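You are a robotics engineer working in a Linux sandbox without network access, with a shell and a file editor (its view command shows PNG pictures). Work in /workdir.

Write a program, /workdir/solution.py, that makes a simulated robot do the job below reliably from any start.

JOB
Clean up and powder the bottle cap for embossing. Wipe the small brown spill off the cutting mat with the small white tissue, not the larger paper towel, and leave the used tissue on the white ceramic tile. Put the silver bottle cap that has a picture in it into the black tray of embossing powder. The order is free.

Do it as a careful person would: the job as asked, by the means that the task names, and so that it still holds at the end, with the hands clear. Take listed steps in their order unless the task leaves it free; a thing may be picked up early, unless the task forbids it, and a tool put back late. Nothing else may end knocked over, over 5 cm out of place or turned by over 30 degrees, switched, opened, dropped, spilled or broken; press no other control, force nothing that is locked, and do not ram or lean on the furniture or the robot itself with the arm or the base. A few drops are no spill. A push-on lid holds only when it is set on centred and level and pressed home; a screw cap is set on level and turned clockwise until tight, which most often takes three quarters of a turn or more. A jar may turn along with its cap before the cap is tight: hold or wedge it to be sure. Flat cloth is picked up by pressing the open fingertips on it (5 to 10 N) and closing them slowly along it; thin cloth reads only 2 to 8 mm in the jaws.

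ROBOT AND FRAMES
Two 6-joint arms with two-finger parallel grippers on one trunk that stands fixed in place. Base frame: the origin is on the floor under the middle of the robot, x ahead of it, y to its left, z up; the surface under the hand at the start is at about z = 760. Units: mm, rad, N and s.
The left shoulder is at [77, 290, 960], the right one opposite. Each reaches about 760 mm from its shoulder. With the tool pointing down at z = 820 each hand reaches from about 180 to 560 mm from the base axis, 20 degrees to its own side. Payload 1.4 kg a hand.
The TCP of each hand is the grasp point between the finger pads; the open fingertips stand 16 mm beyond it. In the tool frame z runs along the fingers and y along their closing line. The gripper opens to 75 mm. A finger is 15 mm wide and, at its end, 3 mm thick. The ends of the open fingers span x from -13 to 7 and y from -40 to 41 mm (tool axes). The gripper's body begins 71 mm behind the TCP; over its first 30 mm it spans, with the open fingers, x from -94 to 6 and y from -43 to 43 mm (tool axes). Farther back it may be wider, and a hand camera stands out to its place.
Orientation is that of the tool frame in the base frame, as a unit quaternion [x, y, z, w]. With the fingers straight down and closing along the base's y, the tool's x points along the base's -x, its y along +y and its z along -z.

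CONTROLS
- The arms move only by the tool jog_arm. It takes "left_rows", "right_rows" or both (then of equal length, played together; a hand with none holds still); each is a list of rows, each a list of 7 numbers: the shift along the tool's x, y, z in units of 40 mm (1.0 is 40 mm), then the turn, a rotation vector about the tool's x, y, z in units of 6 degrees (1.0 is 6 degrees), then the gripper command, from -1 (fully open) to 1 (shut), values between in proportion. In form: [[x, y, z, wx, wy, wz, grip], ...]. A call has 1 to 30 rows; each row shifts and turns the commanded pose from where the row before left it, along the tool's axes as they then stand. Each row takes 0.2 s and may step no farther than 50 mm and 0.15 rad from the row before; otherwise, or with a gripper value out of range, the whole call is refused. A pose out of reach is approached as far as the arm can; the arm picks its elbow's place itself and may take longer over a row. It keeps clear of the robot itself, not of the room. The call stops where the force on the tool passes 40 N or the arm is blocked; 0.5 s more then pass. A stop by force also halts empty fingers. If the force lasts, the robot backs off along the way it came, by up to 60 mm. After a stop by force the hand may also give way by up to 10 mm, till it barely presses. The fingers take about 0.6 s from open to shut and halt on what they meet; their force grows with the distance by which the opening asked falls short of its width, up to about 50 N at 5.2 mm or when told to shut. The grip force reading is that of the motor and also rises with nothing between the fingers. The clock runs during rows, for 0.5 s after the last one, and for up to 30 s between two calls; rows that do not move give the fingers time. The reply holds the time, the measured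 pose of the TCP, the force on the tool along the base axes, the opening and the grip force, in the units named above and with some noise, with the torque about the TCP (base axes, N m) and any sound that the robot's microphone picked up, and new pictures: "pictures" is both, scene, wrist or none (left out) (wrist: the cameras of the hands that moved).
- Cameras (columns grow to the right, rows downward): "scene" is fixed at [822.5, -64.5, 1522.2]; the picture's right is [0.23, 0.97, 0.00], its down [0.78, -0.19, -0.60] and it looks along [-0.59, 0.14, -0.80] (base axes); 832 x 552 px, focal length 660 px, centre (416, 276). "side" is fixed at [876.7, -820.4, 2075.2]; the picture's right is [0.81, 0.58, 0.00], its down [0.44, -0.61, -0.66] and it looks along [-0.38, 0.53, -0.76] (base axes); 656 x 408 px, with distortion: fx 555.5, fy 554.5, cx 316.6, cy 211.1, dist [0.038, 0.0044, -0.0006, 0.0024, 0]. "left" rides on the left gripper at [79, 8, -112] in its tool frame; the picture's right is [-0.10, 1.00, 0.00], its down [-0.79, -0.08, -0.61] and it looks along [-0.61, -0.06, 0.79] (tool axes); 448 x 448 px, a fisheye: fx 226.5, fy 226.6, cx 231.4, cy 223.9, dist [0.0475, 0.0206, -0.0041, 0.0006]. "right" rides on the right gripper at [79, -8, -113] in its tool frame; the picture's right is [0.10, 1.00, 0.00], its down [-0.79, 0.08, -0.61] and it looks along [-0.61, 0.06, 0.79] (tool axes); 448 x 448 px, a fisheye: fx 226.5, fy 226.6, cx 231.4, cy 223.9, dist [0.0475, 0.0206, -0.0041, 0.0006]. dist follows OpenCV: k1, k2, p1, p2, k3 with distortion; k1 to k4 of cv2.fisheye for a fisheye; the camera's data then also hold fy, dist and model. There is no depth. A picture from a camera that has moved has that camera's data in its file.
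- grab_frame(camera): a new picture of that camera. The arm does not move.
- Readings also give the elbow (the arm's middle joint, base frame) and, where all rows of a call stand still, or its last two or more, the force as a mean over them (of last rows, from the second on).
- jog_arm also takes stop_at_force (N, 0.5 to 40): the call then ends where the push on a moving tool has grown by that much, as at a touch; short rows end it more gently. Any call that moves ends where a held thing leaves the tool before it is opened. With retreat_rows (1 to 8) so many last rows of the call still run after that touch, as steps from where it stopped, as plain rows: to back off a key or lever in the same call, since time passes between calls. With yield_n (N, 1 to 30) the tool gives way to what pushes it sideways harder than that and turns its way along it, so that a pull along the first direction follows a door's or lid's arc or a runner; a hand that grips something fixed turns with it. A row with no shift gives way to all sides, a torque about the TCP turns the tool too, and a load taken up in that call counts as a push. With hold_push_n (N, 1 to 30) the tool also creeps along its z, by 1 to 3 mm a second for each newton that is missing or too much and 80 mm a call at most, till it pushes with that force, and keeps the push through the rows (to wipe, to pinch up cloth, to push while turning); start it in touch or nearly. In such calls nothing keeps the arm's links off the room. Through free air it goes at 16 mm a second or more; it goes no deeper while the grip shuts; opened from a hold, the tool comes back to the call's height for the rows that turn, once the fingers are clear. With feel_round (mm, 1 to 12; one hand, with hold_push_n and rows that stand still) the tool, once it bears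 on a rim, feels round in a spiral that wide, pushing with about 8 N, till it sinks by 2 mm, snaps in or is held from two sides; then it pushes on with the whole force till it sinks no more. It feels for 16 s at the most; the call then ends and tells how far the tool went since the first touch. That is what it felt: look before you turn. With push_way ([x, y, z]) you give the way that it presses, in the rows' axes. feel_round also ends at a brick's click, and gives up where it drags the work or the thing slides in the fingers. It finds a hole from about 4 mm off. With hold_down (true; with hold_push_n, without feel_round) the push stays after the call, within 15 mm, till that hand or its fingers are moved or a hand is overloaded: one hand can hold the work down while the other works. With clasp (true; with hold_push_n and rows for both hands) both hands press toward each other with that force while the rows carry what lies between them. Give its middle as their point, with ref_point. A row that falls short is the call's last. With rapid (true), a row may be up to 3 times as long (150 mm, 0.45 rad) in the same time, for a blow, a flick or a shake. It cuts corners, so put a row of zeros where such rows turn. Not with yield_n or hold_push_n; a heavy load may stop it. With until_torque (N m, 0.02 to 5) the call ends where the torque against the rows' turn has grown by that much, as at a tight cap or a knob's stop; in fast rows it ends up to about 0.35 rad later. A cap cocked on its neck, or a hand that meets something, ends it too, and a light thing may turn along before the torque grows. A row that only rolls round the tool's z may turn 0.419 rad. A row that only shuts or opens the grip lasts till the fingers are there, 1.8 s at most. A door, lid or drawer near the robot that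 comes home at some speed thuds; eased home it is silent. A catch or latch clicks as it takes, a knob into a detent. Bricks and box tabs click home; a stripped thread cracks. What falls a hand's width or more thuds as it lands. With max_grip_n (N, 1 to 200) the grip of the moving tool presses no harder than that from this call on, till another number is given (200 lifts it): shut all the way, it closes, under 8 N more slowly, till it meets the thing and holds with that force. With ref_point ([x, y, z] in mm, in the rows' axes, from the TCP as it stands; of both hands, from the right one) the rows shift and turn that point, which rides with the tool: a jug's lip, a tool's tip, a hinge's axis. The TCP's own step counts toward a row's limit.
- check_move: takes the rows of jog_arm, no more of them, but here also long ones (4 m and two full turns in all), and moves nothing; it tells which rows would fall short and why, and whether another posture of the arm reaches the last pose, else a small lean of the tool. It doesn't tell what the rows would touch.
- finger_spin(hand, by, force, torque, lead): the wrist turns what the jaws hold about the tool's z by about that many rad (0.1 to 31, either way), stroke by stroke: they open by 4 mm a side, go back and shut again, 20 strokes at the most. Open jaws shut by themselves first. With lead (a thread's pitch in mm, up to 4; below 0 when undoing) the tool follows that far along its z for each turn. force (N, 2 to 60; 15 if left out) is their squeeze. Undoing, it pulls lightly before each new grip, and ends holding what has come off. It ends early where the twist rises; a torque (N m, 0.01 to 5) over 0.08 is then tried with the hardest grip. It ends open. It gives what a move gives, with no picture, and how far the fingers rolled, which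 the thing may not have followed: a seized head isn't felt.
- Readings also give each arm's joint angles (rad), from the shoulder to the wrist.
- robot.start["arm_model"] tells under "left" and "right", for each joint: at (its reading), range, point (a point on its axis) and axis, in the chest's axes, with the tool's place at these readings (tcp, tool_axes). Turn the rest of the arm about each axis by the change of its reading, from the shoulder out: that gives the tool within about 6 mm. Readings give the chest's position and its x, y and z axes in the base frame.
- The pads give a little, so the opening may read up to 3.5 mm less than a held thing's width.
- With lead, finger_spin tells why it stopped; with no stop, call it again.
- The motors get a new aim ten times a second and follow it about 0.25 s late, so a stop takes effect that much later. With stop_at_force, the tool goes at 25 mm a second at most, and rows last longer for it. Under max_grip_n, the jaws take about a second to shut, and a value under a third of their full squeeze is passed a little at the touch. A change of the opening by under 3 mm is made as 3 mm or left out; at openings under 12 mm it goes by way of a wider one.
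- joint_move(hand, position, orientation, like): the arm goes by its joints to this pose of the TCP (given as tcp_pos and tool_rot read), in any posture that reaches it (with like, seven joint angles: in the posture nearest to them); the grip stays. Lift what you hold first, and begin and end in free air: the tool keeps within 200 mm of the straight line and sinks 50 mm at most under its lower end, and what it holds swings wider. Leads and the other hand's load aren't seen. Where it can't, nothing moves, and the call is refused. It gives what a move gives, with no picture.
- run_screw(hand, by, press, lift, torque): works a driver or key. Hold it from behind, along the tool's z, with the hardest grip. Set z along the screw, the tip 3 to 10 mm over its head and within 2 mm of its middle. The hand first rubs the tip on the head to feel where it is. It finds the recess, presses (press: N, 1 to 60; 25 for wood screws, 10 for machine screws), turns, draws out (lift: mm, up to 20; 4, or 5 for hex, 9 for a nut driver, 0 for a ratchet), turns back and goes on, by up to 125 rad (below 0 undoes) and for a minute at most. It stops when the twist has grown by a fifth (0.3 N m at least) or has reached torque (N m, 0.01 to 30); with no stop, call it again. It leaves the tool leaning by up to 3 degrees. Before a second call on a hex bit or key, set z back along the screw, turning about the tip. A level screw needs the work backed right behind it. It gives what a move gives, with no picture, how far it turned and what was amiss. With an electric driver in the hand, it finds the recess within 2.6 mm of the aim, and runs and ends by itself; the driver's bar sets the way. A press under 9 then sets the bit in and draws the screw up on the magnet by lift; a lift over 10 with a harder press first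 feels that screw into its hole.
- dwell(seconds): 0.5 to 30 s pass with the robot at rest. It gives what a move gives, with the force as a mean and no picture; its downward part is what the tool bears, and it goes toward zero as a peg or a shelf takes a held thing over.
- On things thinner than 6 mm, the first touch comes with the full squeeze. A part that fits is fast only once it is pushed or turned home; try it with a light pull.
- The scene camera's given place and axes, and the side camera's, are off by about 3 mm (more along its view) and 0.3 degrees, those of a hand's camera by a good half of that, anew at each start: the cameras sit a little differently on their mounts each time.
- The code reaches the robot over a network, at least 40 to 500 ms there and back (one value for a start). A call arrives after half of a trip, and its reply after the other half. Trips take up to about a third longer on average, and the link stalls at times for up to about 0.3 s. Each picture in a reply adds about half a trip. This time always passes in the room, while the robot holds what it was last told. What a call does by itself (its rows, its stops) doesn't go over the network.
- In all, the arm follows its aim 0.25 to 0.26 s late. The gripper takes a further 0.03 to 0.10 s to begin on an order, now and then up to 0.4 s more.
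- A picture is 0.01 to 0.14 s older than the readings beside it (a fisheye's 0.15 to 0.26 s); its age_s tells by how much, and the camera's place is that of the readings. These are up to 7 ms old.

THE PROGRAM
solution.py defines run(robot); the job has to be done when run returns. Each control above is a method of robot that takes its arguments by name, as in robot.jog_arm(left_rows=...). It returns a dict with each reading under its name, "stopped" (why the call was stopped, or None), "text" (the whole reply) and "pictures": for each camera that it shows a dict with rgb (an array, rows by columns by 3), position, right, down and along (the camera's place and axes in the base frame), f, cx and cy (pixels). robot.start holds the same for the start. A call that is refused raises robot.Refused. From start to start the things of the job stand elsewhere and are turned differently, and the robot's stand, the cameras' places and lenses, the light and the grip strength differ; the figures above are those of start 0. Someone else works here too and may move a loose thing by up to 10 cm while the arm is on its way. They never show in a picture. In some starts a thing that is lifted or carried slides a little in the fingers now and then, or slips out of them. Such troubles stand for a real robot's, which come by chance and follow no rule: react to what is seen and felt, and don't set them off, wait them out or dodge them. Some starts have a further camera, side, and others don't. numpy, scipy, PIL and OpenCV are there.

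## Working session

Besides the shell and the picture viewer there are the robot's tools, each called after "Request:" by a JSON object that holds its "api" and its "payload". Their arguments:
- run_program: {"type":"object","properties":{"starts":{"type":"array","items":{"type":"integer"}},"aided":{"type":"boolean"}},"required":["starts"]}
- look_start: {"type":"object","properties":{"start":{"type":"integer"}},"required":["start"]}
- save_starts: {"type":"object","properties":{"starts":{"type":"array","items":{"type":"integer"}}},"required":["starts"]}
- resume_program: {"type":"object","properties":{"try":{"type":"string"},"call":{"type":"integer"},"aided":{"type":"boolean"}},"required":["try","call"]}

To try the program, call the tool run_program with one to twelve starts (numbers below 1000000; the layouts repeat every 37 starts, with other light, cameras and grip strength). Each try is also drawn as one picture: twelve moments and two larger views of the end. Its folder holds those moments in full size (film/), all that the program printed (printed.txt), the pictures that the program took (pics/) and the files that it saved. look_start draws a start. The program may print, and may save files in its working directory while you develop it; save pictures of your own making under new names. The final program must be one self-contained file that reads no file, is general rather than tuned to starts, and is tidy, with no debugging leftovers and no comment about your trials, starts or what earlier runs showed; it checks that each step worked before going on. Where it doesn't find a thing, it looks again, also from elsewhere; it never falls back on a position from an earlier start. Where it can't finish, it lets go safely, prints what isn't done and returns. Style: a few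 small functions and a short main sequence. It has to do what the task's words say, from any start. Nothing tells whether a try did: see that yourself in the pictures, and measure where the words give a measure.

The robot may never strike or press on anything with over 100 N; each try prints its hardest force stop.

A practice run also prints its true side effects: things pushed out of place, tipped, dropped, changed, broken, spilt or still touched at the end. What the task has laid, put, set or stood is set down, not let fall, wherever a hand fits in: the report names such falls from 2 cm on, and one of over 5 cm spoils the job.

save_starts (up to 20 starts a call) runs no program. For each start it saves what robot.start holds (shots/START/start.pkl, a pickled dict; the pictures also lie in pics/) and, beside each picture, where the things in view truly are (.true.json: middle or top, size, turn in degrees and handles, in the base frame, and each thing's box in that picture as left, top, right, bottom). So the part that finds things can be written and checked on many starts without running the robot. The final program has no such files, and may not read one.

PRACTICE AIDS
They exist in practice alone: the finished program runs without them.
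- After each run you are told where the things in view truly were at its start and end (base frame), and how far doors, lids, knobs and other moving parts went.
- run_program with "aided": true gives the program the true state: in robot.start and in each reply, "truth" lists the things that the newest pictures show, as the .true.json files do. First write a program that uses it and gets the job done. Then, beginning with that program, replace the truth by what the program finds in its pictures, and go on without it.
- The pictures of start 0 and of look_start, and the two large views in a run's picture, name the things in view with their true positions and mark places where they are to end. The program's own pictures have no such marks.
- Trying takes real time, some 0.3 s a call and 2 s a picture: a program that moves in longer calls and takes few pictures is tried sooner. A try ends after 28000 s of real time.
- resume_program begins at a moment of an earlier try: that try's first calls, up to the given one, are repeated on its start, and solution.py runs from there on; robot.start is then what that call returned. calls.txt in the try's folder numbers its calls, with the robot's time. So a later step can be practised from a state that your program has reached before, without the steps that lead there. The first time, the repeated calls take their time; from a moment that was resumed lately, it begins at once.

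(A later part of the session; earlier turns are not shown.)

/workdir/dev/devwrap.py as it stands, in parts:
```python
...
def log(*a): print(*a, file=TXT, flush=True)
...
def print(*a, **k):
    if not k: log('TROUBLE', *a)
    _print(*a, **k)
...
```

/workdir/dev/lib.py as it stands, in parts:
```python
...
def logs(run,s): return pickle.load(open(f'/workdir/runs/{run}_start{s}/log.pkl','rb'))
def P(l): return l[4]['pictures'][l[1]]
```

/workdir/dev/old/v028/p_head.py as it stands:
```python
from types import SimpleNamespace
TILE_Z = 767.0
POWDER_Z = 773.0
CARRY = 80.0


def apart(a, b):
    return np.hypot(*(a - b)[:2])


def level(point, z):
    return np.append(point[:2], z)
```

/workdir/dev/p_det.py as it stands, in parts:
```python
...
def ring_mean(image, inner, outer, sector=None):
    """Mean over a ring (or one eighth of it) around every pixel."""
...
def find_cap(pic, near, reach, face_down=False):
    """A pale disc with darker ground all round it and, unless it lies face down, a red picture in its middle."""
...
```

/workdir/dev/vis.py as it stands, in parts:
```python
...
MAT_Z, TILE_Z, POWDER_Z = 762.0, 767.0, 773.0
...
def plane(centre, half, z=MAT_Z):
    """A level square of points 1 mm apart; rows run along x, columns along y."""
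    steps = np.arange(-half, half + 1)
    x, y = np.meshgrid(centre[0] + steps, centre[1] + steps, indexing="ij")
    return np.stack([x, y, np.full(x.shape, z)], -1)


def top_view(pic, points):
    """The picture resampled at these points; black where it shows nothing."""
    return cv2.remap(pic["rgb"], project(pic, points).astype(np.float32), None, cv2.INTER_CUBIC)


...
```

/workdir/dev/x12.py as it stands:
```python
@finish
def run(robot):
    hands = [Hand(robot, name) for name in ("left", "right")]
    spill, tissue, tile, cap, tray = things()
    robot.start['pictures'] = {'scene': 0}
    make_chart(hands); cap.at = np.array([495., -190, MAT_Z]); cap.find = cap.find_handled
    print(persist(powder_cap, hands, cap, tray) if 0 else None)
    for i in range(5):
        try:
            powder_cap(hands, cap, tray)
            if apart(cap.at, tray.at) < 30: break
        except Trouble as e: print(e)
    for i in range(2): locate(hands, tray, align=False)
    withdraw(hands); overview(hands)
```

```bash
cd /workdir/dev; cat build.sh; wc -l vis.py p_det.py p_hand.py m2.py devwrap.py xa.py x12.py; cat vis.py p_det.py
```

```text
cd /workdir/dev; cat vis.py p_head.py p_det.py p_hand.py m2.py devwrap.py $* > ../solution.py; python -m py_compile ../solution.py
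  108 vis.py
  165 p_det.py
  140 p_hand.py
  236 m2.py
   59 devwrap.py
   12 xa.py
   14 x12.py
  734 total
"""Wipe up the spill with the small tissue, leave the tissue on the tile and put the picture cap in the powder.

A picture of the fixed camera serves as a chart of the cutting mat. Laying the pictures of the hands' cameras over
it tells where the hands truly are. Lengths are in mm.
"""
import itertools
from types import SimpleNamespace

import cv2
import numpy as np
from scipy.spatial.transform import Rotation

MAT_Z, TILE_Z, POWDER_Z = 762.0, 767.0, 773.0
CARRY = 80.0                                # height over the mat at which a hand clears everything
UP = np.array([0.0, 0.0, 1.0])
TIP = np.array([5.0, 0.0, 16.0])            # the fingertips' lowest corner, in the tool frame
MIDDLE = np.array([490.0, 0.0, MAT_Z])      # the middle of what both hands reach
LOOKOUTS = [(500, -90), (490, 130), (380, -150), (400, 260), (560, 0)]
CLOSE, ANYWHERE = 130, 330                  # how far around a place a search goes
TRIES = 10


def apart(a, b):
    return np.hypot(*(a - b)[:2])


def level(point, z):
    return np.append(point[:2], z)


# ---------------------------------------------------------------- cameras

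def project(pic, points):
    """Pixel coordinates of base-frame points."""
    d = np.asarray(points, float) - pic["position"]
    x, y, z = d @ pic["right"], d @ pic["down"], d @ pic["along"]
    k = pic.get("dist", np.zeros(5))
    if pic.get("model") == "fisheye":
        r = np.hypot(x, y) + 1e-9
        t = np.arctan2(r, z)
        s = t * np.polyval([*k[::-1], 1], t * t) / r
        u, v = x * s, y * s
    else:
        x, y = x / np.maximum(z, 1), y / np.maximum(z, 1)
        r2 = x * x + y * y
        s = 1 + r2 * (k[0] + r2 * (k[1] + r2 * k[4]))
        u = x * s + 2 * k[2] * x * y + k[3] * (r2 + 2 * x * x)
        v = y * s + 2 * k[3] * x * y + k[2] * (r2 + 2 * y * y)
    return np.stack([pic["cx"] + pic["f"] * u, pic["cy"] + pic.get("fy", pic["f"]) * v], -1)


def plane(centre, half, z=MAT_Z):
    """A level square of points 1 mm apart; rows run along x, columns along y."""
    steps = np.arange(-half, half + 1)
    x, y = np.meshgrid(centre[0] + steps, centre[1] + steps, indexing="ij")
    return np.stack([x, y, np.full(x.shape, z)], -1)


def top_view(pic, points):
    """The picture resampled at these points; black where it shows nothing."""
    return cv2.remap(pic["rgb"], project(pic, points).astype(np.float32), None, cv2.INTER_CUBIC)


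def displaced(pic, turn, pivot, shift):
    """The same picture with its camera turned about a pivot and shifted."""
    axes = {key: turn @ pic[key] for key in ("right", "down", "along")}
    return {**pic, **axes, "position": pivot + turn @ (pic["position"] - pivot) + shift}


def markings(view, blur):
    """The fine print and the coarse patches of a top view, free of shading; zero on dark things."""
    grey = np.log(view.astype(np.float32).mean(-1) + 8)
    fine = np.clip(grey - cv2.medianBlur((grey * 44).astype(np.uint8), 9) / np.float32(44), -0.12, 0.12)
    lit = cv2.erode((grey > np.percentile(grey, 75) - 0.8).astype(np.uint8), np.ones((11, 11)))
    return [(cv2.GaussianBlur(g, (0, 0), blur) - cv2.GaussianBlur(g, (0, 0), 6)) * lit for g in (fine, grey)]


def search_alignment(pic, chart, centre, turns, slack):
    """Coarse camera pose: the turn, height and shift at which the mat best fits the chart."""
    wanted, points = markings(top_view(chart, plane(centre, 85 + slack)), 2), plane(centre, 85)
    best, best_score = pic, -np.inf
    for *angles, lift in itertools.product(turns, turns, turns, np.array([-0.36, 0, 0.36]) * slack):
        guess = displaced(pic, Rotation.from_rotvec(angles, degrees=True).as_matrix(), centre, lift * UP)
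        seen = markings(top_view(guess, points), 2)
        scores = sum(cv2.matchTemplate(a, b, cv2.TM_CCOEFF_NORMED) for a, b in zip(wanted, seen))
        if scores.max() > best_score:
            row, column = np.unravel_index(scores.argmax(), scores.shape)
            best, best_score = displaced(guess, np.eye(3), centre, [row - slack, column - slack, 0]), scores.max()
    return best


def refine_alignment(pic, chart, centre):
    """Fine camera pose by Gauss-Newton steps on the mat's print; also the correlation and the share of the view used."""
    points = plane(centre, 90)
    for blur in (2.5, 1.2):
        wanted = markings(top_view(chart, points), blur)[0]
        for _ in range(6):
            seen = markings(top_view(pic, points), blur)[0]
            used = cv2.erode((wanted * seen != 0).astype(np.uint8), np.ones((3, 3))) > 0
            if used.mean() < 0.15:
                return pic, 0.0, 0.0
            gx, gy = (g[used] for g in np.gradient((wanted + seen) / 2))
            ray = points[used] - pic["position"]
            slope = np.stack([gx, gy, -(gx * ray[:, 0] + gy * ray[:, 1]) / ray[:, 2]], -1)
            jacobian = np.hstack([slope, np.cross(points[used] - centre, slope)])
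            step = np.linalg.lstsq(jacobian, (seen - wanted)[used], rcond=None)[0]
            pic = displaced(pic, Rotation.from_rotvec(step[3:]).as_matrix(), centre, step[:3])
    return pic, np.corrcoef(wanted[used], seen[used])[0, 1], used.mean()


# ---------------------------------------------------------------- finding things

def disc(radius):
    return cv2.getStructuringElement(cv2.MORPH_ELLIPSE, (2 * radius + 1, 2 * radius + 1))


def describe(outline, view, points):
    """Place, size and colour (relative to its surroundings) of one patch of a top view."""
    x, y, w, h = cv2.boundingRect(outline)
    x0, y0 = max(x - 10, 0), max(y - 10, 0)
    crop = view[y0:y + h + 10, x0:x + w + 10] + 1.0
    mask = cv2.drawContours(np.zeros(crop.shape[:2], np.uint8), [outline - [x0, y0]], 0, 1, -1)
    inner, outer = crop[mask > 0], crop[cv2.dilate(mask, disc(8)) > cv2.dilate(mask, disc(3))]
    core = cv2.erode(mask, disc(3)) > 0
    (column, row), sides, _ = cv2.minAreaRect(outline)
    return SimpleNamespace(
        at=points[0, 0] + [row, column, 0], length=max(sides), width=min(sides),
        fill=cv2.contourArea(outline) / np.prod(sides),
        tone=np.median(inner, 0) / np.median(outer, 0), seen=np.mean(outer.max(-1) > 1),
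        pixels=crop[core])


def patches(pic, points, areas, dark=False):
    """The pale (or dark) patches of a top view, cut out at a ladder of thresholds on brightness and on colour."""
    view = top_view(pic, points)
    red, _, blue = cv2.split(cv2.GaussianBlur(view + np.float32(1), (0, 0), 0.8))
    for channel, levels in ((blue, np.geomspace(12, 245, 36)), (blue / red, np.geomspace(0.3, 1.3, 28))):
        for level in levels:
            mask = cv2.morphologyEx(((channel > level) != dark).astype(np.uint8), cv2.MORPH_OPEN, disc(2))
            for outline in cv2.findContours(mask, cv2.RETR_LIST, cv2.CHAIN_APPROX_NONE)[0]:
                inside = 0 < outline.min() and outline.max() < len(view) - 1
                if inside and areas[0] < -cv2.contourArea(outline, oriented=True) < areas[1]:
                    patch = describe(outline, view, points)
                    if patch.seen > 0.97:
                        yield patch


def steadiest(found):
    """The patch that comes out at the most thresholds, or None."""
    found = list(found)
    groups = [[p for p in found if np.linalg.norm(p.at - q.at) < 6] for q in found]
    group = max(groups, key=len, default=[])
    return group[len(group) // 2] if len(group) > 1 else None


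def find_tissue(pic, near, reach):
    return steadiest(p for p in patches(pic, plane(near, reach + 45, MAT_Z + 1), (1500, 3600))
                     if 50 < p.length < 70 and 36 < p.width < 54 and p.fill > 0.78 and p.tone[2] > 1.5)


def find_tile(pic, near, reach):
    return steadiest(p for p in patches(pic, plane(near, reach + 80, TILE_Z), (7000, 13000))
                     if 88 < p.width and p.length < 115 and p.fill > 0.9 and 1.15 < p.tone[2] / p.tone[0] and 0.7 < p.tone[0] < 2.2)


def find_tray(pic, near, reach):
    """The pale powder inside the black walls; its middle lies at half the walls' height."""
    return steadiest(p for p in patches(pic, plane(near, reach + 100, MAT_Z + 24), (6000, 18000))
                     if 105 < p.length < 170 and 65 < p.width < 125 and p.fill > 0.82 and p.tone[0] > 2.2)


def find_spill(pic, near, reach):
    return steadiest(p for p in patches(pic, plane(near, reach + 30), (150, 1500), dark=True)
                     if p.length < 50 and p.fill > 0.6 and p.tone[2] < 0.5 and p.tone[0] > 1.3 * p.tone[1]
                     and p.tone[1] > 1.25 * p.tone[2] and p.tone[0] < 0.85)


def ring_mean(image, inner, outer, sector=None):
    """Mean over a ring (or one eighth of it) around every pixel."""
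    x, y = np.mgrid[-outer:outer + 1, -outer:outer + 1]
    kernel = (inner <= np.hypot(x, y)) & (np.hypot(x, y) <= outer)
    if sector is not None:
        kernel &= np.round(np.arctan2(y, x) * 4 / np.pi) % 8 == sector
    return cv2.filter2D(image, -1, kernel.astype(np.float32) / kernel.sum())


def find_cap(pic, near, reach, face_down=False):
    """A pale disc with darker ground all round it and, unless it lies face down, a red picture in its middle."""
    points = plane(near, reach + 25, MAT_Z + 2)
    red, green, blue = cv2.split(np.log(top_view(pic, points).astype(np.float32) + 8))
    ground = np.array([ring_mean(blue, 19, 24, s) for s in range(8)])
    if face_down:
        score = ring_mean(blue, 0, 12) - ground.max(0)
        fits = (score > 0.25) & (np.ptp(ground, axis=0) < 0.25) & (ground.min(0) > np.median(blue) - 0.35)
    else:
        picture = ring_mean(red - green, 0, 8) - ring_mean(red - green, 12, 22)
        pale = np.sort([ring_mean(blue, 8, 13, s) for s in range(8)] - ground, 0)[1]
        score, fits = picture + pale, (picture > 0.15) & (pale > 0.1)
    if fits.sum() < 10:
        return None
    best = points[np.unravel_index(np.where(fits, score, -1).argmax(), fits.shape)]
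    rim = ring_mean(blue - green, 11, 16) - ring_mean(blue - green, 18, 22)
    rim[np.linalg.norm(points - best, axis=-1) > 7] = -1
    return SimpleNamespace(at=points[np.unravel_index(rim.argmax(), rim.shape)])


def find_handled_cap(pic, near, reach):
    """The cap once it has been handled: close to where it left the fingers, it may have turned over."""
    found = find_cap(pic, near, reach)
    return found if found or reach > CLOSE else find_cap(pic, near, min(reach, 90), face_down=True)


def find_handled_tissue(pic, near, reach):
    """The tissue once it has been handled: still flat, or else a crumpled pale patch close to the place."""
    flat, cap = find_tissue(pic, near, reach), find_cap(pic, near, 80)
    if flat or reach > CLOSE:
        return flat
    return steadiest(p for p in patches(pic, plane(near, 105, MAT_Z + 3), (250, 3600))
                     if 14 < p.width and p.length < 75 and p.tone.min() > 1.15 and apart(p.at, near) < min(reach, 70)
                     and not (cap and apart(p.at, cap.at) < 20))


def find_room(pic, near, reach):
    """A bare spot close to a place."""
    points = plane(near, reach + 60)
    view = cv2.GaussianBlur(np.log(top_view(pic, points) + 8.0), (0, 0), 3)
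    bare = np.abs(view - np.median(view, (0, 1))).max(-1) < 0.3
    room = cv2.distanceTransform(np.pad(bare[1:-1, 1:-1], 1).astype(np.uint8), cv2.DIST_L2, 5)
    worth = np.minimum(room, 60) - 0.3 * np.linalg.norm(points - near, axis=-1)
    return points[np.unravel_index(worth.argmax(), worth.shape)]


def stain(pic, centre):
    """The amount and the depth of brown on the mat around a place, and where its middle is."""
    points = plane(centre, 45)
    red, _, blue = cv2.split(cv2.GaussianBlur(np.log(top_view(pic, points) + 4.0), (0, 0), 1.5))
    brown = red - blue - np.median(red - blue)
    brown *= (brown > 0.09) & (red < np.median(red) + 0.05) & (np.linalg.norm(points - centre, axis=-1) < 42)
    middle = (np.tensordot(brown, points, 2) + centre) / (brown.sum() + 1)
    return np.array([brown.sum(), np.percentile(brown, 99.5)]), middle


def tissue_offset(pic, at):
    """How far from the middle of the tile something cream shows on it."""
    points = plane(at, 44, TILE_Z)
    red, _, blue = cv2.split(cv2.GaussianBlur(np.log(top_view(pic, points) + 4.0), (0, 0), 1.2))
    cream = cv2.morphologyEx(red - blue, cv2.MORPH_TOPHAT, disc(20), borderType=cv2.BORDER_REPLICATE) > 0.13
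    cream &= np.linalg.norm((points - at)[..., :2], axis=-1) < 42
    return apart(points[cream].mean(0), at) if cream.sum() > 80 else np.inf


def bears_cap(tray):
    """Whether the cap's red picture shows in the powder."""
    red, green, _ = np.log(tray.pixels).T
    return np.sum(red - green > np.median(red - green) + 0.4) > 30


def tall_things(pic, at):
    """A map of the tall black things around a place: what is dark at both their heights."""
    greys = [cv2.blur(top_view(pic, plane(at, 170, MAT_Z + height)).mean(-1), (3, 3)) for height in (20, 42)]
    return np.maximum(*greys) < 0.45 * np.median(greys[0][greys[0] > 1])


def footprint(frame):
    """On the same map, the room that the fingers, the hand's camera and its line of sight need up to that height."""
    side, slope = frame[:2, 1], -frame[:2, 2] / frame[2, 2]
    out = slope / np.linalg.norm(slope)
    back, front = -42 * slope - 6 * out, 30 * out
    corners = [back + 44 * side, back - 44 * side, front - 34 * side, front + 34 * side]
    needed = cv2.fillConvexPoly(np.zeros((341, 341), np.uint8), np.int32(170 + np.fliplr(corners)), 1)
    x, y, height = frame @ [73, 0, -128]
    cv2.line(needed, (170, 170), np.int32(170 + np.array([y, x]) * 42 / (height + 34)).tolist(), 1, 44)
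    return cv2.circle(needed, (int(170 + y), int(170 + x)), 28, 1, -1) if height < 78 else needed
```

```bash
cd /workdir/dev; cat p_hand.py
```

```text
# ---------------------------------------------------------------- moving a hand

class Trouble(Exception):
    """A step has not worked."""


class Hand:
    """One arm, steered by the point between its fingertips, in the frame of the chart."""

    def __init__(self, robot, name):
        self.robot, self.name, self.reading = robot, name, robot.start
        self.base = np.array(robot.start["arm_model"][name]["point"][0]) + robot.start["chest position"]
        self.chart, self.aligned, self.parked = None, False, False
        self.turn_error, self.shift_error = np.eye(3), np.zeros(3)
        self.gap, self.held = 75.0, None
        self.gripped_at, self.grip_offset = self.base, np.zeros(3)

    def read(self, key):
        return np.array(self.reading[f"{self.name}_{key}"], float)

    @property
    def frame(self):
        return self.turn_error @ Rotation.from_quat(self.read("tool_rot")).as_matrix()

    @property
    def tip(self):
        return self.read("tcp_pos") + self.shift_error + self.frame @ TIP

    def reach(self, point):
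        return apart(point, self.base)

    def lean_for(self, point, twist=0.0):
        """How far the fingers have to lean outward to reach the point, in degrees."""
        needed = 0.225 * (self.reach(point) - 455) + 0.05 * max(point[2] - MAT_Z - 60, 0)
        return max(needed / np.cos(np.radians(twist)), 20)

    def frame_for(self, point, twist=0.0):
        """Fingers down with a level closing line, heading away from the arm's base but for the twist."""
        x, y, _ = point - self.base
        angles = np.degrees(np.arctan2(y, x)) + twist, 180 - min(self.lean_for(point, twist), 45)
        return Rotation.from_euler("ZY", angles, degrees=True).as_matrix()

    def jog(self, shift=np.zeros(3), frame=None, gap=None, step=8.0, rows=1, rest=0, **options):
        """Shift the fingertips along the base axes, while turning into a frame and going to an opening."""
        frame = self.frame if frame is None else frame
        gap = self.gap if gap is None else gap
        shift = shift + (self.frame - frame) @ TIP
        turn = Rotation.from_matrix(self.frame.T @ frame).as_rotvec()
        count = int(np.ceil(max(np.linalg.norm(shift) / step, np.linalg.norm(turn) / 0.09, rows, 1)))
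        plan = []
        for i, opening in enumerate(np.linspace(self.gap, gap, count + 1)[1:]):
            axes = Rotation.from_quat(self.read("tool_rot")) * Rotation.from_rotvec(turn * i / count)
            plan.append([*axes.inv().apply(shift) / count / 40, *np.degrees(turn) / count / 6, 1 - opening / 37.5])
        plan = np.array(plan + [[0] * 6 + plan[-1][6:]] * rest).tolist()
        self.gap, self.parked = gap, False
        for first in range(0, len(plan), 30):
            self.reading = self.robot.jog_arm(**{f"{self.name}_rows": plan[first:first + 30]}, **options)
            if self.held and (self.read("finger_gap") < self.held.thinnest or self.read("gripper_force") < 1.5):
                lost, self.held = self.held, None
                lost.at = level(self.tip, MAT_Z)
                raise Trouble(f"the {lost.name} is not in the fingers")
            if self.reading["stopped"]:
                raise Trouble(f"the {self.name} arm stopped: {self.reading['stopped']}")

    def go(self, point, frame=None, within=12.0, **options):
        """Move by what the hand lacks of this pose, up to four times, which takes up the joints' lag."""
        frame = self.frame if frame is None else frame
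        for gain in (1, 0.7, 0.7, 0.7):
            self.jog(gain * (point - self.tip), frame, **options)
            if np.linalg.norm(point - self.tip) < within:
                return
        if np.linalg.norm(point - self.tip) > within + 12:
            raise Trouble(f"the {self.name} hand does not get where it is sent")

    def rise(self):
        """Straight up, clear of everything on the desk."""
        if self.tip[2] < MAT_Z + CARRY - 15:
            self.go(level(self.tip, MAT_Z + CARRY), within=15, step=10)

    def swing(self, ahead, aside):
        """To a high point, so far ahead of the arm's base and so far out to its side."""
        point = level(self.base + [ahead, aside * np.sign(self.base[1]), 0], MAT_Z + 200)
        self.go(point, self.frame_for(point), 40, step=25)

    def travel(self, point, height, twist=0.0, **options):
        """Up, and across to this height over a place."""
        if self.parked:
            self.swing(240, 130)
        self.rise()
        point = level(point, MAT_Z + height)
        self.go(point, self.frame_for(point, twist), step=15 if self.held else 25, **options)

    def park(self):
        """Round to the arm's own side, clear of the other arm and of the cameras' view."""
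        if not self.parked:
            self.rise()
            self.swing(240, 130)
            self.swing(0, 280)
            self.parked = True

    def press(self, depth):
        """Rest the fingertips on what lies below, the command this far beyond, drawing back as the wrist gives."""
        along = self.frame[:, 2]
        way = -UP + 0.9 * level(along, 0) / along[2]
        command = self.tip[2]
        for _ in range(8):
            pressed = self.tip[2] - command
            if pressed > depth - 1.5 and (self.tip[2] < MAT_Z + 6 or pressed > depth + 4):
                break
            down = max(depth + 1 - pressed, 5)
            command -= down
            self.jog(down * way, step=5, rest=1)
        if abs(self.tip[2] - MAT_Z) > 16:
            raise Trouble(f"the {self.name} hand did not come down on the desk")

    def fit(self, pic, raw, centre):
        """Match, turn and shift of the hand's true pose against the one that is read, starting from a guess."""
        fitted, match, share = refine_alignment(pic, self.chart, centre)
        axes = [[p[key] for key in ("right", "down", "along")] for p in (fitted, raw)]
        turn, tcp = Rotation.align_vectors(*axes)[0], self.read("tcp_pos")
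        shift = fitted["position"] + turn.apply(tcp - raw["position"]) - tcp
        likely = match + share > 1.17 and np.linalg.norm(shift) < 24 and turn.magnitude() < 0.15
        return match * likely, turn.as_matrix(), shift

    def look(self, align=True):
        """A picture of the hand's camera; laying it over the chart tells where the hand truly is."""
        raw = self.robot.grab_frame(camera=self.name)["pictures"][self.name]
        pic = displaced(raw, self.turn_error, self.read("tcp_pos"), self.shift_error)
        centre = level((pic["position"] + self.tip) / 2, MAT_Z)
        if align:
            fits = [self.fit(pic, raw, centre)]
            if not self.aligned or fits[0][0] < 0.65:
                spread = ((-2, 0, 2), 9) if self.aligned else ((-6, -3, 0, 3, 6), 25)
                fits = fits * self.aligned + [self.fit(search_alignment(pic, self.chart, centre, *spread), raw, centre)]
            match, turn, shift = max(fits, key=lambda fit: fit[0])
            if match > 0.55:
                self.turn_error, self.shift_error, self.aligned = turn, shift, True
        return displaced(raw, self.turn_error, self.read("tcp_pos"), self.shift_error)
```

```bash
cd /workdir/dev; cat m2.py; cat devwrap.py xa.py x12.py
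```

```text
# ---------------------------------------------------------------- looking, picking and placing

def nearest(hands, point):
    """The hand nearest to a place; the other one makes way."""
    hand, other = sorted(hands, key=lambda hand: hand.reach(point))
    other.park()
    return hand


def overview(hands, camera="scene"):
    """A picture of a fixed camera, with the arms out of its way."""
    for hand in hands:
        hand.park()
    return hands[0].robot.grab_frame(camera=camera)["pictures"][camera]


def views(hands):
    """New pictures of the desk: from the fixed cameras first, then from the hands."""
    for camera in ("scene", "side"):
        if camera in hands[0].robot.start["pictures"]:
            yield overview(hands, camera)
    for x, y in LOOKOUTS:
        point = np.array([x, y, MAT_Z])
        hand = nearest(hands, point)
        hand.travel(point, 130)
        yield hand.look()


def locate(hands, thing, align=True):
    """Look for a thing from close by: where it last was, then wherever a search of the desk suggests."""
    for guess in itertools.chain([thing], (thing.find(pic, MIDDLE, ANYWHERE) for pic in views(hands))):
        if guess and guess.at is not None and min(hand.reach(guess.at) for hand in hands) < 690:
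            hand = nearest(hands, guess.at)
            hand.travel(guess.at + 30 * (hand.base - guess.at) / hand.reach(guess.at), 120)
            pic = hand.look(align)
            found = thing.find(pic, guess.at, CLOSE)
            if found:
                thing.at, found.pic = found.at, pic
                return found
    raise Trouble(f"the {thing.name} was not found")


def plan_grip(hands, at, goal):
    """The hand and twist with room for the fingers, an upright grip and, if it can be, reach for the goal."""
    tall = tall_things(overview(hands), at)

    def cost(option):
        hand, twist = option
        lean, cramped = hand.lean_for(at, twist), np.sum(tall * footprint(hand.frame_for(at, twist)))
        leaning = max(lean, min(hand.lean_for(goal), 40)) + 0.3 * lean + 10 * max(lean - 45, 0)
        return cramped / 15 + leaning + 0.05 * abs(twist)

    return min(itertools.product(hands, range(-60, 61, 15)), key=cost)


def approach(hand, thing, twist):
    """Come down over a thing, watching it, and rest the fingertips on the mat on either side of its middle."""
    hand.travel(thing.at, CARRY, twist, gap=thing.opening)
    for height in (60, 34):
        hand.go(level(thing.at, MAT_Z + height), hand.frame_for(thing.at, twist), 8)
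        found = thing.find(hand.look(), thing.at, 40)
        if not found or apart(found.at, thing.at) > 25:
            raise Trouble(f"the {thing.name} is no longer where it was")
        thing.at = level(found.at, MAT_Z)
    slid = apart(thing.at, hand.gripped_at)
    if 2 < slid < 45:  # a grip that misses pushes the thing to the side where the fingers should have been
        hand.grip_offset += 2 * (thing.at - hand.gripped_at) / slid
    for height, within in ((18, 8), (6, 3)):
        hand.go(thing.at + hand.grip_offset + height * UP, hand.frame_for(thing.at, twist), within)
    hand.press(thing.depth)


def pick(hands, thing, goal):
    """Find a thing, close the fingers of the best hand on it slowly, and lift it."""
    hand, twist = plan_grip(hands, locate(hands, thing).at, goal)
    approach(hand, thing, twist)
    hand.gripped_at, thing.find = thing.at, thing.find_handled
    for force in thing.squeezes:
        hand.jog(gap=thing.shut, rows=int((hand.gap - thing.shut) / 3.1), rest=3, max_grip_n=force)
        hand.held = thing
    hand.jog((thing.depth + 10) * UP)
    hand.rise()
    return hand


def set_down(hand, at):
    """Lower what the hand holds onto a place, let go of it and rise."""
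    frame, thing = hand.frame_for(at), hand.held
    for height, within in ((40, 10), (20, 8), (8, 5), (0, 3)):
        hand.go(at + (thing.hangs + height) * UP, frame, within)
    hand.held, thing.at = None, at
    hand.jog(gap=thing.release, rows=8, rest=2)
    hand.go(at + 45 * UP, frame, 8)


def put(hand, place):
    """Carry the held thing up to its place, make sure where that is now, and set it down there."""
    for aside, height in ((place.aside, CARRY), (place.aside, CARRY), (0, 130), (0, CARRY)):
        side = hand.frame_for(place.at)[:, 1]
        hand.travel(place.at + np.copysign(aside, (hand.tip - place.at) @ side) * side, height)
        found = place.find(hand.look(align=False), place.at, CLOSE)
        if found:
            moved, place.at = apart(found.at, place.at), found.at
            if moved < 25:
                return set_down(hand, level(place.at, place.surface))
    raise Trouble(f"the {place.name} is no longer where it was")


# ---------------------------------------------------------------- the job

def measure(hand, spill):
    """Look at the spill from just beyond it, where the held tissue hides none of it."""
    hand.travel(spill.at + 30 * (spill.at - hand.base) / hand.reach(spill.at), 85)
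    return stain(hand.look(), spill.at)


def wipe(hand, spill):
    """Dab, wipe to and fro with the fingertips clear of the mat, and dab again, till only a thin film shows."""
    brown, at = measure(hand, spill)
    spill.brown = np.maximum(spill.brown, brown)
    for lower in (0, 2, 4):
        frame, low = hand.frame_for(at), at + (3 - lower) * UP
        hand.go(at + 30 * UP, frame)
        hand.look()
        hand.go(low + 8 * UP, frame, 4)
        hand.go(low, frame, 3)
        hand.robot.dwell(seconds=12)
        for aside in (0, 25, -25, 25, -25, 0):
            hand.go(low + aside * frame[:, 1] + 6 * UP, frame, 4, step=4)
        hand.go(low, frame, 3)
        hand.robot.dwell(seconds=15)
        brown, at = measure(hand, spill)
        spill.gone = np.all(brown < [0.45, 0.36] * spill.brown)
        if spill.gone:
            return


def shed(hand, tile):
    """A wet tissue may cling to a finger: pin it on the tile with the other one and open the jaws, till it stays."""
    at = level(tile.at, TILE_Z)
    frame = hand.frame_for(at)
    for sign in (1, -1) * 4:
        if tissue_offset(hand.look(align=False), at) < 22:
            return
        side = sign * frame[:, 1]
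        rolled = Rotation.from_rotvec(0.35 * np.cross(UP, side)).as_matrix() @ frame
        hand.go(at + 14 * side + 22 * UP, rolled, 6, gap=12)
        hand.go(at + 8 * UP, rolled, 4)
        hand.press(8)
        hand.jog(-18 * sign * rolled[:, 1] - 8 * UP, gap=48, rows=9, rest=2)
        hand.jog(22 * UP)
        hand.go(at + 45 * UP, frame, 8)


def clean_up(hands, spill, tissue, tile):
    """Whether the used tissue lies on the tile; if not, wipe the spill with it and bring it there."""
    if tissue_offset(locate(hands, tile, align=False).pic, tile.at) < 35 and np.any(spill.brown):
        return True
    if spill.at is None:
        locate(hands, spill)
    hand = pick(hands, tissue, tile.at)
    if not spill.gone:
        wipe(hand, spill)
    put(hand, tile)
    shed(hand, tile)


def powder_cap(hands, cap, tray):
    """Whether the cap lies in the tray; if not, bring it there, or to where the other hand can take it."""
    if bears_cap(locate(hands, tray, align=False)):
        return True
    room = find_room(overview(hands), MIDDLE, 80)
    hand = pick(hands, cap, tray.at)
    if hand.lean_for(tray.at) < 40:
        put(hand, tray)
    else:
        hand.travel(room, CARRY)
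        hand.look()
        set_down(hand, room)


def withdraw(hands):
    for hand in hands:
        hand.park()
    return True


def persist(step, hands, *things):
    """Repeat a step till it finds its work done; what a failed try leaves in a hand is put back first."""
    for _ in range(TRIES):
        try:
            for hand in hands:
                if hand.held:
                    hand.travel(hand.gripped_at, CARRY)
                    set_down(hand, hand.gripped_at)
            if step(hands, *things):
                return True
        except (Trouble, hands[0].robot.Refused) as trouble:
            print(f"Trying again: {trouble}")
    return False


def make_chart(hands):
    chart = overview(hands)
    for hand in hands:
        hand.chart = chart
    return True


def things():
    """What the job is about: how each thing is found, and how it is gripped or what is set down on it."""
    spill = SimpleNamespace(name="spill", find=find_spill, at=None, brown=0, gone=False)
    tile = SimpleNamespace(name="tile", find=find_tile, at=None, surface=TILE_Z, aside=0)
    tray = SimpleNamespace(name="tray", find=find_tray, at=None, surface=POWDER_Z, aside=125)
    tissue = SimpleNamespace(name="tissue", find=find_tissue, find_handled=find_handled_tissue, at=None,
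                             opening=24, depth=18, shut=1.0, squeezes=[200], thinnest=0.5, hangs=11, release=40)
    cap = SimpleNamespace(name="cap", find=find_cap, find_handled=find_handled_cap, at=None,
                          opening=45, depth=14, shut=0.0, squeezes=[4, 15], thinnest=24, hangs=2, release=48)
    return spill, tissue, tile, cap, tray


def run(robot):
    hands = [Hand(robot, name) for name in ("left", "right")]
    spill, tissue, tile, cap, tray = things()
    if not persist(make_chart, hands):
        return print("Not done: anything, for the arms do not move out of the camera's view.")
    if not persist(clean_up, hands, spill, tissue, tile):
        print("Not done: the used tissue is not on the tile.")
    if not spill.gone:
        print("Not done: the spill is not wiped off.")
    if not persist(powder_cap, hands, cap, tray):
        print("Not done: the cap is not in the tray.")
    if not persist(withdraw, hands):
        print("Not done: the hands are not clear.")


# ---- development logging (not part of the final program)
import pickle, traceback
np.set_printoptions(precision=1, suppress=True, linewidth=200)
LOG = []; TXT = open('log.txt', 'w')
def log(*a): print(*a, file=TXT, flush=True)
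def angles(R):
    a = Rotation.from_matrix(R @ np.diag([-1, 1, -1.])).as_euler('ZXY', degrees=True); return np.array([a[0], -a[2], a[1]])
import sys
def _who():
    f = sys._getframe(2); n = []
    while f and f.f_code.co_name not in ('run',) and len(n) < 2:
        if f.f_code.co_name not in ('go', '_m', '_g', '<genexpr>', '<lambda>', '_s'): n.append(f.f_code.co_name[:9])
        f = f.f_back
    return '/'.join(n[::-1])
_jog, _look, _go = Hand.jog, Hand.look, Hand.go
def _g(s, point, *a, **k):
    s._goal = point
    try: return _go(s, point, *a, **k)
    finally: s._goal = None
def _m(s, *a, **k):
    try: return _jog(s, *a, **k)
    finally: _ml(s)
def _ml(s):
    g = getattr(s, '_goal', None)
    log(f"    {s.name[0]} {_who():19s} t={s.reading['time']:.0f} at", s.tip, angles(s.frame), 'off', '-' if g is None else s.tip - g, 'F', s.read('wrist_force'), 'gap', s.read('finger_gap'), s.read('gripper_force'), s.reading['stopped'] or '', *[f'!{k}: {v}' for k, v in s.reading.items() if 'reach' in k or 'short' in k or 'sound' in k or 'clear' in k])
def _l(s, *a, **k):
    pic = _look(s, *a, **k)
    LOG.append((_who(), s.name, s.tip, s.frame, {'pictures': {s.name: pic}, s.name + '_tcp_pos': s.read('tcp_pos')}))
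    log(f"#{len(LOG):<3d}{s.name[0]} {_who():19s} look at", s.tip, angles(s.frame), 'match %.2f %.2f err' % getattr(s, "match", (-1, -1)), s.shift_error, Rotation.from_matrix(s.turn_error).as_rotvec(degrees=True))
    return pic
Hand.jog, Hand.look, Hand.go = _m, _l, _g
_fit = Hand.fit
def _f(s, *a):
    r = _fit(s, *a); s.match = (r[0], 0); return r
Hand.fit = _f
_print = print
def print(*a, **k):
    if not k: log('TROUBLE', *a)
    _print(*a, **k)
def _spy(name, show):
    f = globals()[name]
    def _s(*a, **k):
        r = f(*a, **k); show(r, *a); return r
    globals()[name] = _s
_spy('locate', lambda r, h, t: log('found', t.name, r.at))
_spy('plan_grip', lambda r, h, at, g: log('PLAN', r[0].name, r[1], at))
_spy('approach', lambda r, h, t, w: (log('target', t.name, t.at, 'lead %.1f' % ((t.at - h.tip) @ np.cross(h.frame[:, 1], UP)), 'lean %.0f' % angles(h.frame)[1], 'offset', h.grip_offset), h.look(False)))
_spy('stain', lambda r, *a: log('RES', len(LOG), '%d %.2f' % tuple(r[0])))
_spy('tissue_offset', lambda r, *a: log('cream %.0f' % r))
_spy('bears_cap', lambda r, *a: log('red', r))
_spy('find_tray', lambda r, p, n, reach: log('tray', r and r.at - n))
_spy('overview', lambda r, h, c='scene': LOG.append(('chart', c, None, None, {'pictures': {c: r}})))
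_run = run
def run(robot):
    try: _run(robot)
    except Exception: log(traceback.format_exc()); raise
    finally: pickle.dump(LOG, open('log.pkl', 'wb'))

def true(robot, h, name='small tissue'):
    for c in (h.name, 'scene'):
        rep = robot.grab_frame(camera=c); T = rep['truth']; T = T.get('things', T) if isinstance(T, dict) else T
        if c == h.name: LOG.append(('x', h.name, h.tip, h.frame, rep))
        for t in T:
            if t.get('name') == name and 'centre' in t: return np.array(t['centre'], float)
def finish(f):
    def run(robot):
        try: f(robot)
        finally: pickle.dump(LOG, open('log.pkl', 'wb'))
    return run
@finish
def run(robot):
    hands = [Hand(robot, name) for name in ("left", "right")]
    spill, tissue, tile, cap, tray = things()
    robot.start['pictures'] = {'scene': 0}
    make_chart(hands); cap.at = np.array([495., -190, MAT_Z]); cap.find = cap.find_handled
    print(persist(powder_cap, hands, cap, tray) if 0 else None)
    for i in range(5):
        try:
            powder_cap(hands, cap, tray)
            if apart(cap.at, tray.at) < 30: break
        except Trouble as e: print(e)
    for i in range(2): locate(hands, tray, align=False)
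    withdraw(hands); overview(hands)
```

```bash
cd /workdir/dev; cat tflip.py lib.py; grep -v '^    [lr] ' ../runs/043_start26/log.txt | cut -c1-170 | head -80
```

```text
from lib import *
import sys,json
def score(pic, near, reach):
    points = plane(near, reach + 25, MAT_Z + 2)
    red, green, blue = cv2.split(np.log(top_view(pic, points).astype(np.float32) + 8))
    ground = np.array([ring_mean(blue, 20, 25, s) for s in range(8)])
    pale = ring_mean(blue, 0, 12) - ground.max(0)
    even = np.ptp(ground,axis=0); lev=ground.mean(0) - np.median(blue[blue>2.2])
    pict = ring_mean(red - green, 0, 8) - ring_mean(red - green, 12, 22)
    sc=np.where((lev>-0.4)&(even<0.4)&(cv2.dilate(pict,disc(12))<0.12),pale,-1); i=np.unravel_index(sc.argmax(),sc.shape)
    res=[]
    rough=np.abs(blue-cv2.GaussianBlur(blue,(0,0),2))
    for rim in (ring_mean(blue - green, 11, 16) - ring_mean(blue - green, 18, 22), ring_mean(rough,12,16)):
        rim[np.linalg.norm(points - points[i], axis=-1) > 7] = -1
        res.append(points[np.unravel_index(rim.argmax(), rim.shape)][:2])
    return sc[i],even[i],lev[i],points[i][:2],*res
L=logs('042',26)
for k in (0,12,13,14,15,16): print(k,L[k][0],'%.2f %.2f %.2f'%score(P(L[k]),np.array([511,-210.]),40)[:3],*score(P(L[k]),np.array([511,-210.]),40)[3:])
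import os
fs=sorted(glob.glob('../runs/042_start26/pics/*scene.png')+glob.glob('../runs/042_start26/pics/*side.png'))
for f in fs[-2:]:
    j=json.load(open(f[:-4]+'.json')); p={k:(np.array(v) if isinstance(v,list) else v) for k,v in j.items()}; p['rgb']=cv2.imread(f)[...,::-1].copy()
    print(f[-16:],score(p,np.array([511,-210.]),40))
out=[]
for d in sorted(glob.glob('../runs/028_*')+glob.glob('../runs/026_*')):
    run,s=d[8:].split('_start'); L=logs(run,s)
    for k,l in enumerate(L):
        if l[0] in('pick/locate','chart'):
            r=score(P(l),l[2] if k else np.array([500,0.]),130 if k else 200); out.append((r[0],run,s,k+1,l[0],*r[1:]))
for o in sorted(out,key=lambda o:-o[0])[:14]: print('%.2f %s %s %d %s even %.2f ground %.2f'%o[:7],o[7])
print(len(out))
exec(''.join(open('/workdir/dev/'+f).read() for f in ('vis.py','p_head.py','p_det.py')))
import pickle, glob
from cam import grid, save, truth, load
np.set_printoptions(precision=2,suppress=True,linewidth=200)
def logs(run,s): return pickle.load(open(f'/workdir/runs/{run}_start{s}/log.pkl','rb'))
def P(l): return l[4]['pictures'][l[1]]
TROUBLE None
tray [ 61.7 192.3  24. ]
#3  l powder_ca/locate    look at [525.1 201.4 885.8] [-11.9  21.    0.7] match -1.00 -1.00 err [0. 0. 0.] [0. 0. 0.]
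tray [-3.8  0.3  0. ]
found tray [547.9 192.6 786. ]
red False
#5  r pick/locate         look at [ 465.3 -199.5  883.7] [13.6 18.3 -1.5] match 0.80 0.00 err [-0.8 -3.1 -1.4] [-1.8  1.9 -0.6]
found cap [ 513. -211.  764.]
PLAN right 0 [ 513. -211.  764.]
#7  r pick/approach       look at [ 517.9 -213.6  826.7] [11.9 20.1  0.4] match 0.86 0.00 err [ 0.5 -4.9 -1.9] [-0.9  2.3 -0.2]
#8  r pick/approach       look at [ 513.3 -207.5  795.5] [11.8 20.2  0.8] match 0.81 0.00 err [ 0.6 -5.2 -1.7] [-0.9  2.2 -0.2]
TROUBLE the cap is no longer where it was
#9  l powder_ca/locate    look at [519.6 201.9 887.5] [-12.4  20.8   0.6] match -1.00 -1.00 err [0. 0. 0.] [0. 0. 0.]
tray [0.2 0.  0. ]
found tray [548.2 192.6 786. ]
red False
#11 r pick/locate         look at [ 482.8 -218.4  881.4] [11.1 20.2 -0.4] match 0.77 0.00 err [ 0.7 -5.2 -1.5] [-0.8  2.4 -0.1]
found cap [ 515. -277.  764.]
PLAN right 0 [ 515. -277.  764.]
#13 r pick/approach       look at [ 518.1 -275.7  826.1] [ 2.8 20.7  0.2] match 0.75 0.00 err [ 0.6 -3.6 -2.3] [-0.3  2.4 -0.2]
#14 r pick/approach       look at [ 517.1 -275.6  797.3] [ 3.1 20.2  0.2] match 0.74 0.00 err [ 0.1 -3.2 -2. ] [-0.3  2.4 -0.1]
target cap [ 514. -276.  762.] lead 0.3 lean 21 offset [0. 0. 0.]
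#15 r powder_ca/pick      look at [ 513.6 -274.5  762.3] [ 3.2 21.   0.1] match 0.74 0.00 err [ 0.1 -3.2 -2. ] [-0.3  2.4 -0.1]
#16 r powder_ca           look at [495.3   6.8 851.3] [34.3 21.  -2.5] match 0.66 0.00 err [ 3.7  3.9 -4.5] [-2.   1.6 -0.2]
#17 l powder_ca/locate    look at [521.  201.  885.3] [-12.1  20.9   0.8] match -1.00 -1.00 err [0. 0. 0.] [0. 0. 0.]
tray [-0.2 -0.2  0. ]
found tray [548.  192.4 786. ]
red False
#19 r pick/locate         look at [465.5 -28.6 886.4] [35.2 20.6  0.6] match 0.79 0.00 err [  6.2 -10.7  -4.3] [-1.3  2.4  0.1]
found cap [488. -16. 764.]
PLAN left 0 [488. -16. 764.]
#21 l pick/approach       look at [489.4 -12.8 821.1] [-36.4  19.3   1.6] match 0.80 0.00 err [ 1.5  3.7 -3.2] [ 1.4 -0.1  0.6]
#22 l pick/approach       look at [487.6 -19.  797.8] [-36.9  19.8  -0.3] match 0.78 0.00 err [ 0.7  2.7 -3.2] [1.4 0.  0.4]
TROUBLE the cap is no longer where it was
#23 l powder_ca/locate    look at [520.  198.5 881.7] [-12.4  20.2  -0.3] match 0.78 0.00 err [ 0.7  2.7 -3.2] [1.4 0.  0.4]
tray [-1.2  7.9  0. ]
found tray [546.8 200.3 786. ]
red False
#25 r pick/locate         look at [467.  -37.  882.7] [33.1 19.5 -0.9] match 0.79 0.00 err [ 6.2 -9.  -3.3] [-1.9  2.8 -0.2]
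found cap [489. -16. 764.]
PLAN left 0 [489. -16. 764.]
#27 l pick/approach       look at [488.8 -17.2 826.9] [-36.7  20.3   0.3] match 0.81 0.00 err [ 1.1  2.7 -3. ] [ 1.4 -0.1  0.6]
#28 l pick/approach       look at [487.3 -17.5 796.4] [-37.   20.2  -0.2] match 0.79 0.00 err [ 0.4  2.6 -3. ] [1.3 0.  0.4]
TROUBLE the cap is no longer where it was
#29 l powder_ca/locate    look at [517.1 204.8 878.4] [-11.6  19.5   0.1] match 0.79 0.00 err [ 0.4  2.6 -3. ] [1.3 0.  0.4]
tray [0.3 0.6 0. ]
found tray [547.1 200.9 786. ]
red False
#31 r pick/locate         look at [466.9 -38.9 885.5] [32.8 20.6 -0.8] match 0.77 0.00 err [ 6.7 -9.5 -3.4] [-1.9  2.9 -0.2]
found cap [488. -16. 764.]
PLAN left 0 [488. -16. 764.]
#33 l pick/approach       look at [489.6 -15.5 826.6] [-36.6  20.6   0.6] match 0.81 0.00 err [ 1.3  3.6 -3.3] [ 1.4 -0.2  0.6]
#34 l pick/approach       look at [490.1 -18.  797.8] [-36.8  19.9   0.1] match 0.78 0.00 err [ 0.9  3.1 -3. ] [ 1.3 -0.2  0.4]
TROUBLE the cap is no longer where it was
#35 l locate              look at [520.1 205.6 878.3] [-11.3  19.8  -0.5] match 0.78 0.00 err [ 0.9  3.1 -3. ] [ 1.3 -0.2  0.4]
tray [0.8 0.7 0. ]
found tray [547.9 201.6 786. ]
#36 l locate              look at [518.8 205.8 883.7] [-11.3  20.   -0.2] match 0.78 0.00 err [ 0.9  3.1 -3. ] [ 1.3 -0.2  0.4]
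tray [ 0.1 -0.6  0. ]
found tray [548.  200.9 786. ]
```

```bash
cd /workdir/dev; cat > t43.py <<'E'
from lib import *
L=logs('043',26)
ims=[]
for k,at in ((7,(513,-211)),(8,(513,-211)),(13,(515,-277)),(14,(515,-277)),(21,(488,-16)),(22,(488,-16)),(28,(488,-16)),(34,(488,-16))):
    p=P(L[k-1]); at=np.array([*at,762.])
    v=top_view(p,plane(at,50,764)); ims.append(cv2.resize(v,None,fx=3,fy=3,interpolation=cv2.INTER_CUBIC))
    points = plane(at, 65, MAT_Z + 2)
    red, green, blue = cv2.split(np.log(top_view(p, points).astype(np.float32) + 8))
    ground = np.array([ring_mean(blue, 19, 24, s) for s in range(8)])
    print(k, ring_mean(blue,0,12)[65,65], ground[:,65,65], np.median(blue), find_cap(p,at,40,True))
cv2.imwrite('h.png',np.vstack([np.hstack(ims[:4]),np.hstack(ims[4:])])[...,::-1])
E
python t43.py
```

```text
7 4.7640157 [4.5  4.48 4.46 4.45 4.36 4.47 4.53 4.48] 4.406719 namespace(at=array([ 513., -210.,  764.]))
8 4.4868445 [4.28 4.19 4.46 4.54 4.47 4.56 4.54 4.37] 4.3820267 namespace(at=array([ 515., -276.,  764.]))
13 4.770502 [4.36 4.37 4.47 4.37 4.34 4.38 4.45 4.42] 4.394449 namespace(at=array([ 515., -276.,  764.]))
14 4.6758513 [4.1  4.18 4.43 4.36 4.29 4.28 4.37 4.27] 4.317488 namespace(at=array([ 514., -276.,  764.]))
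21 5.073808 [4.47 4.63 4.61 4.67 4.62 4.67 4.69 4.53] 4.6051702 namespace(at=array([489., -17., 764.]))
22 4.8671117 [4.18 4.42 4.45 4.5  4.46 4.51 4.37 4.13] 4.4426513 None
28 4.9414754 [4.26 4.49 4.52 4.58 4.53 4.59 4.45 4.21] 4.5325994 None
34 4.9272714 [4.29 4.5  4.51 4.56 4.52 4.58 4.5  4.22] 4.5217886 None
```

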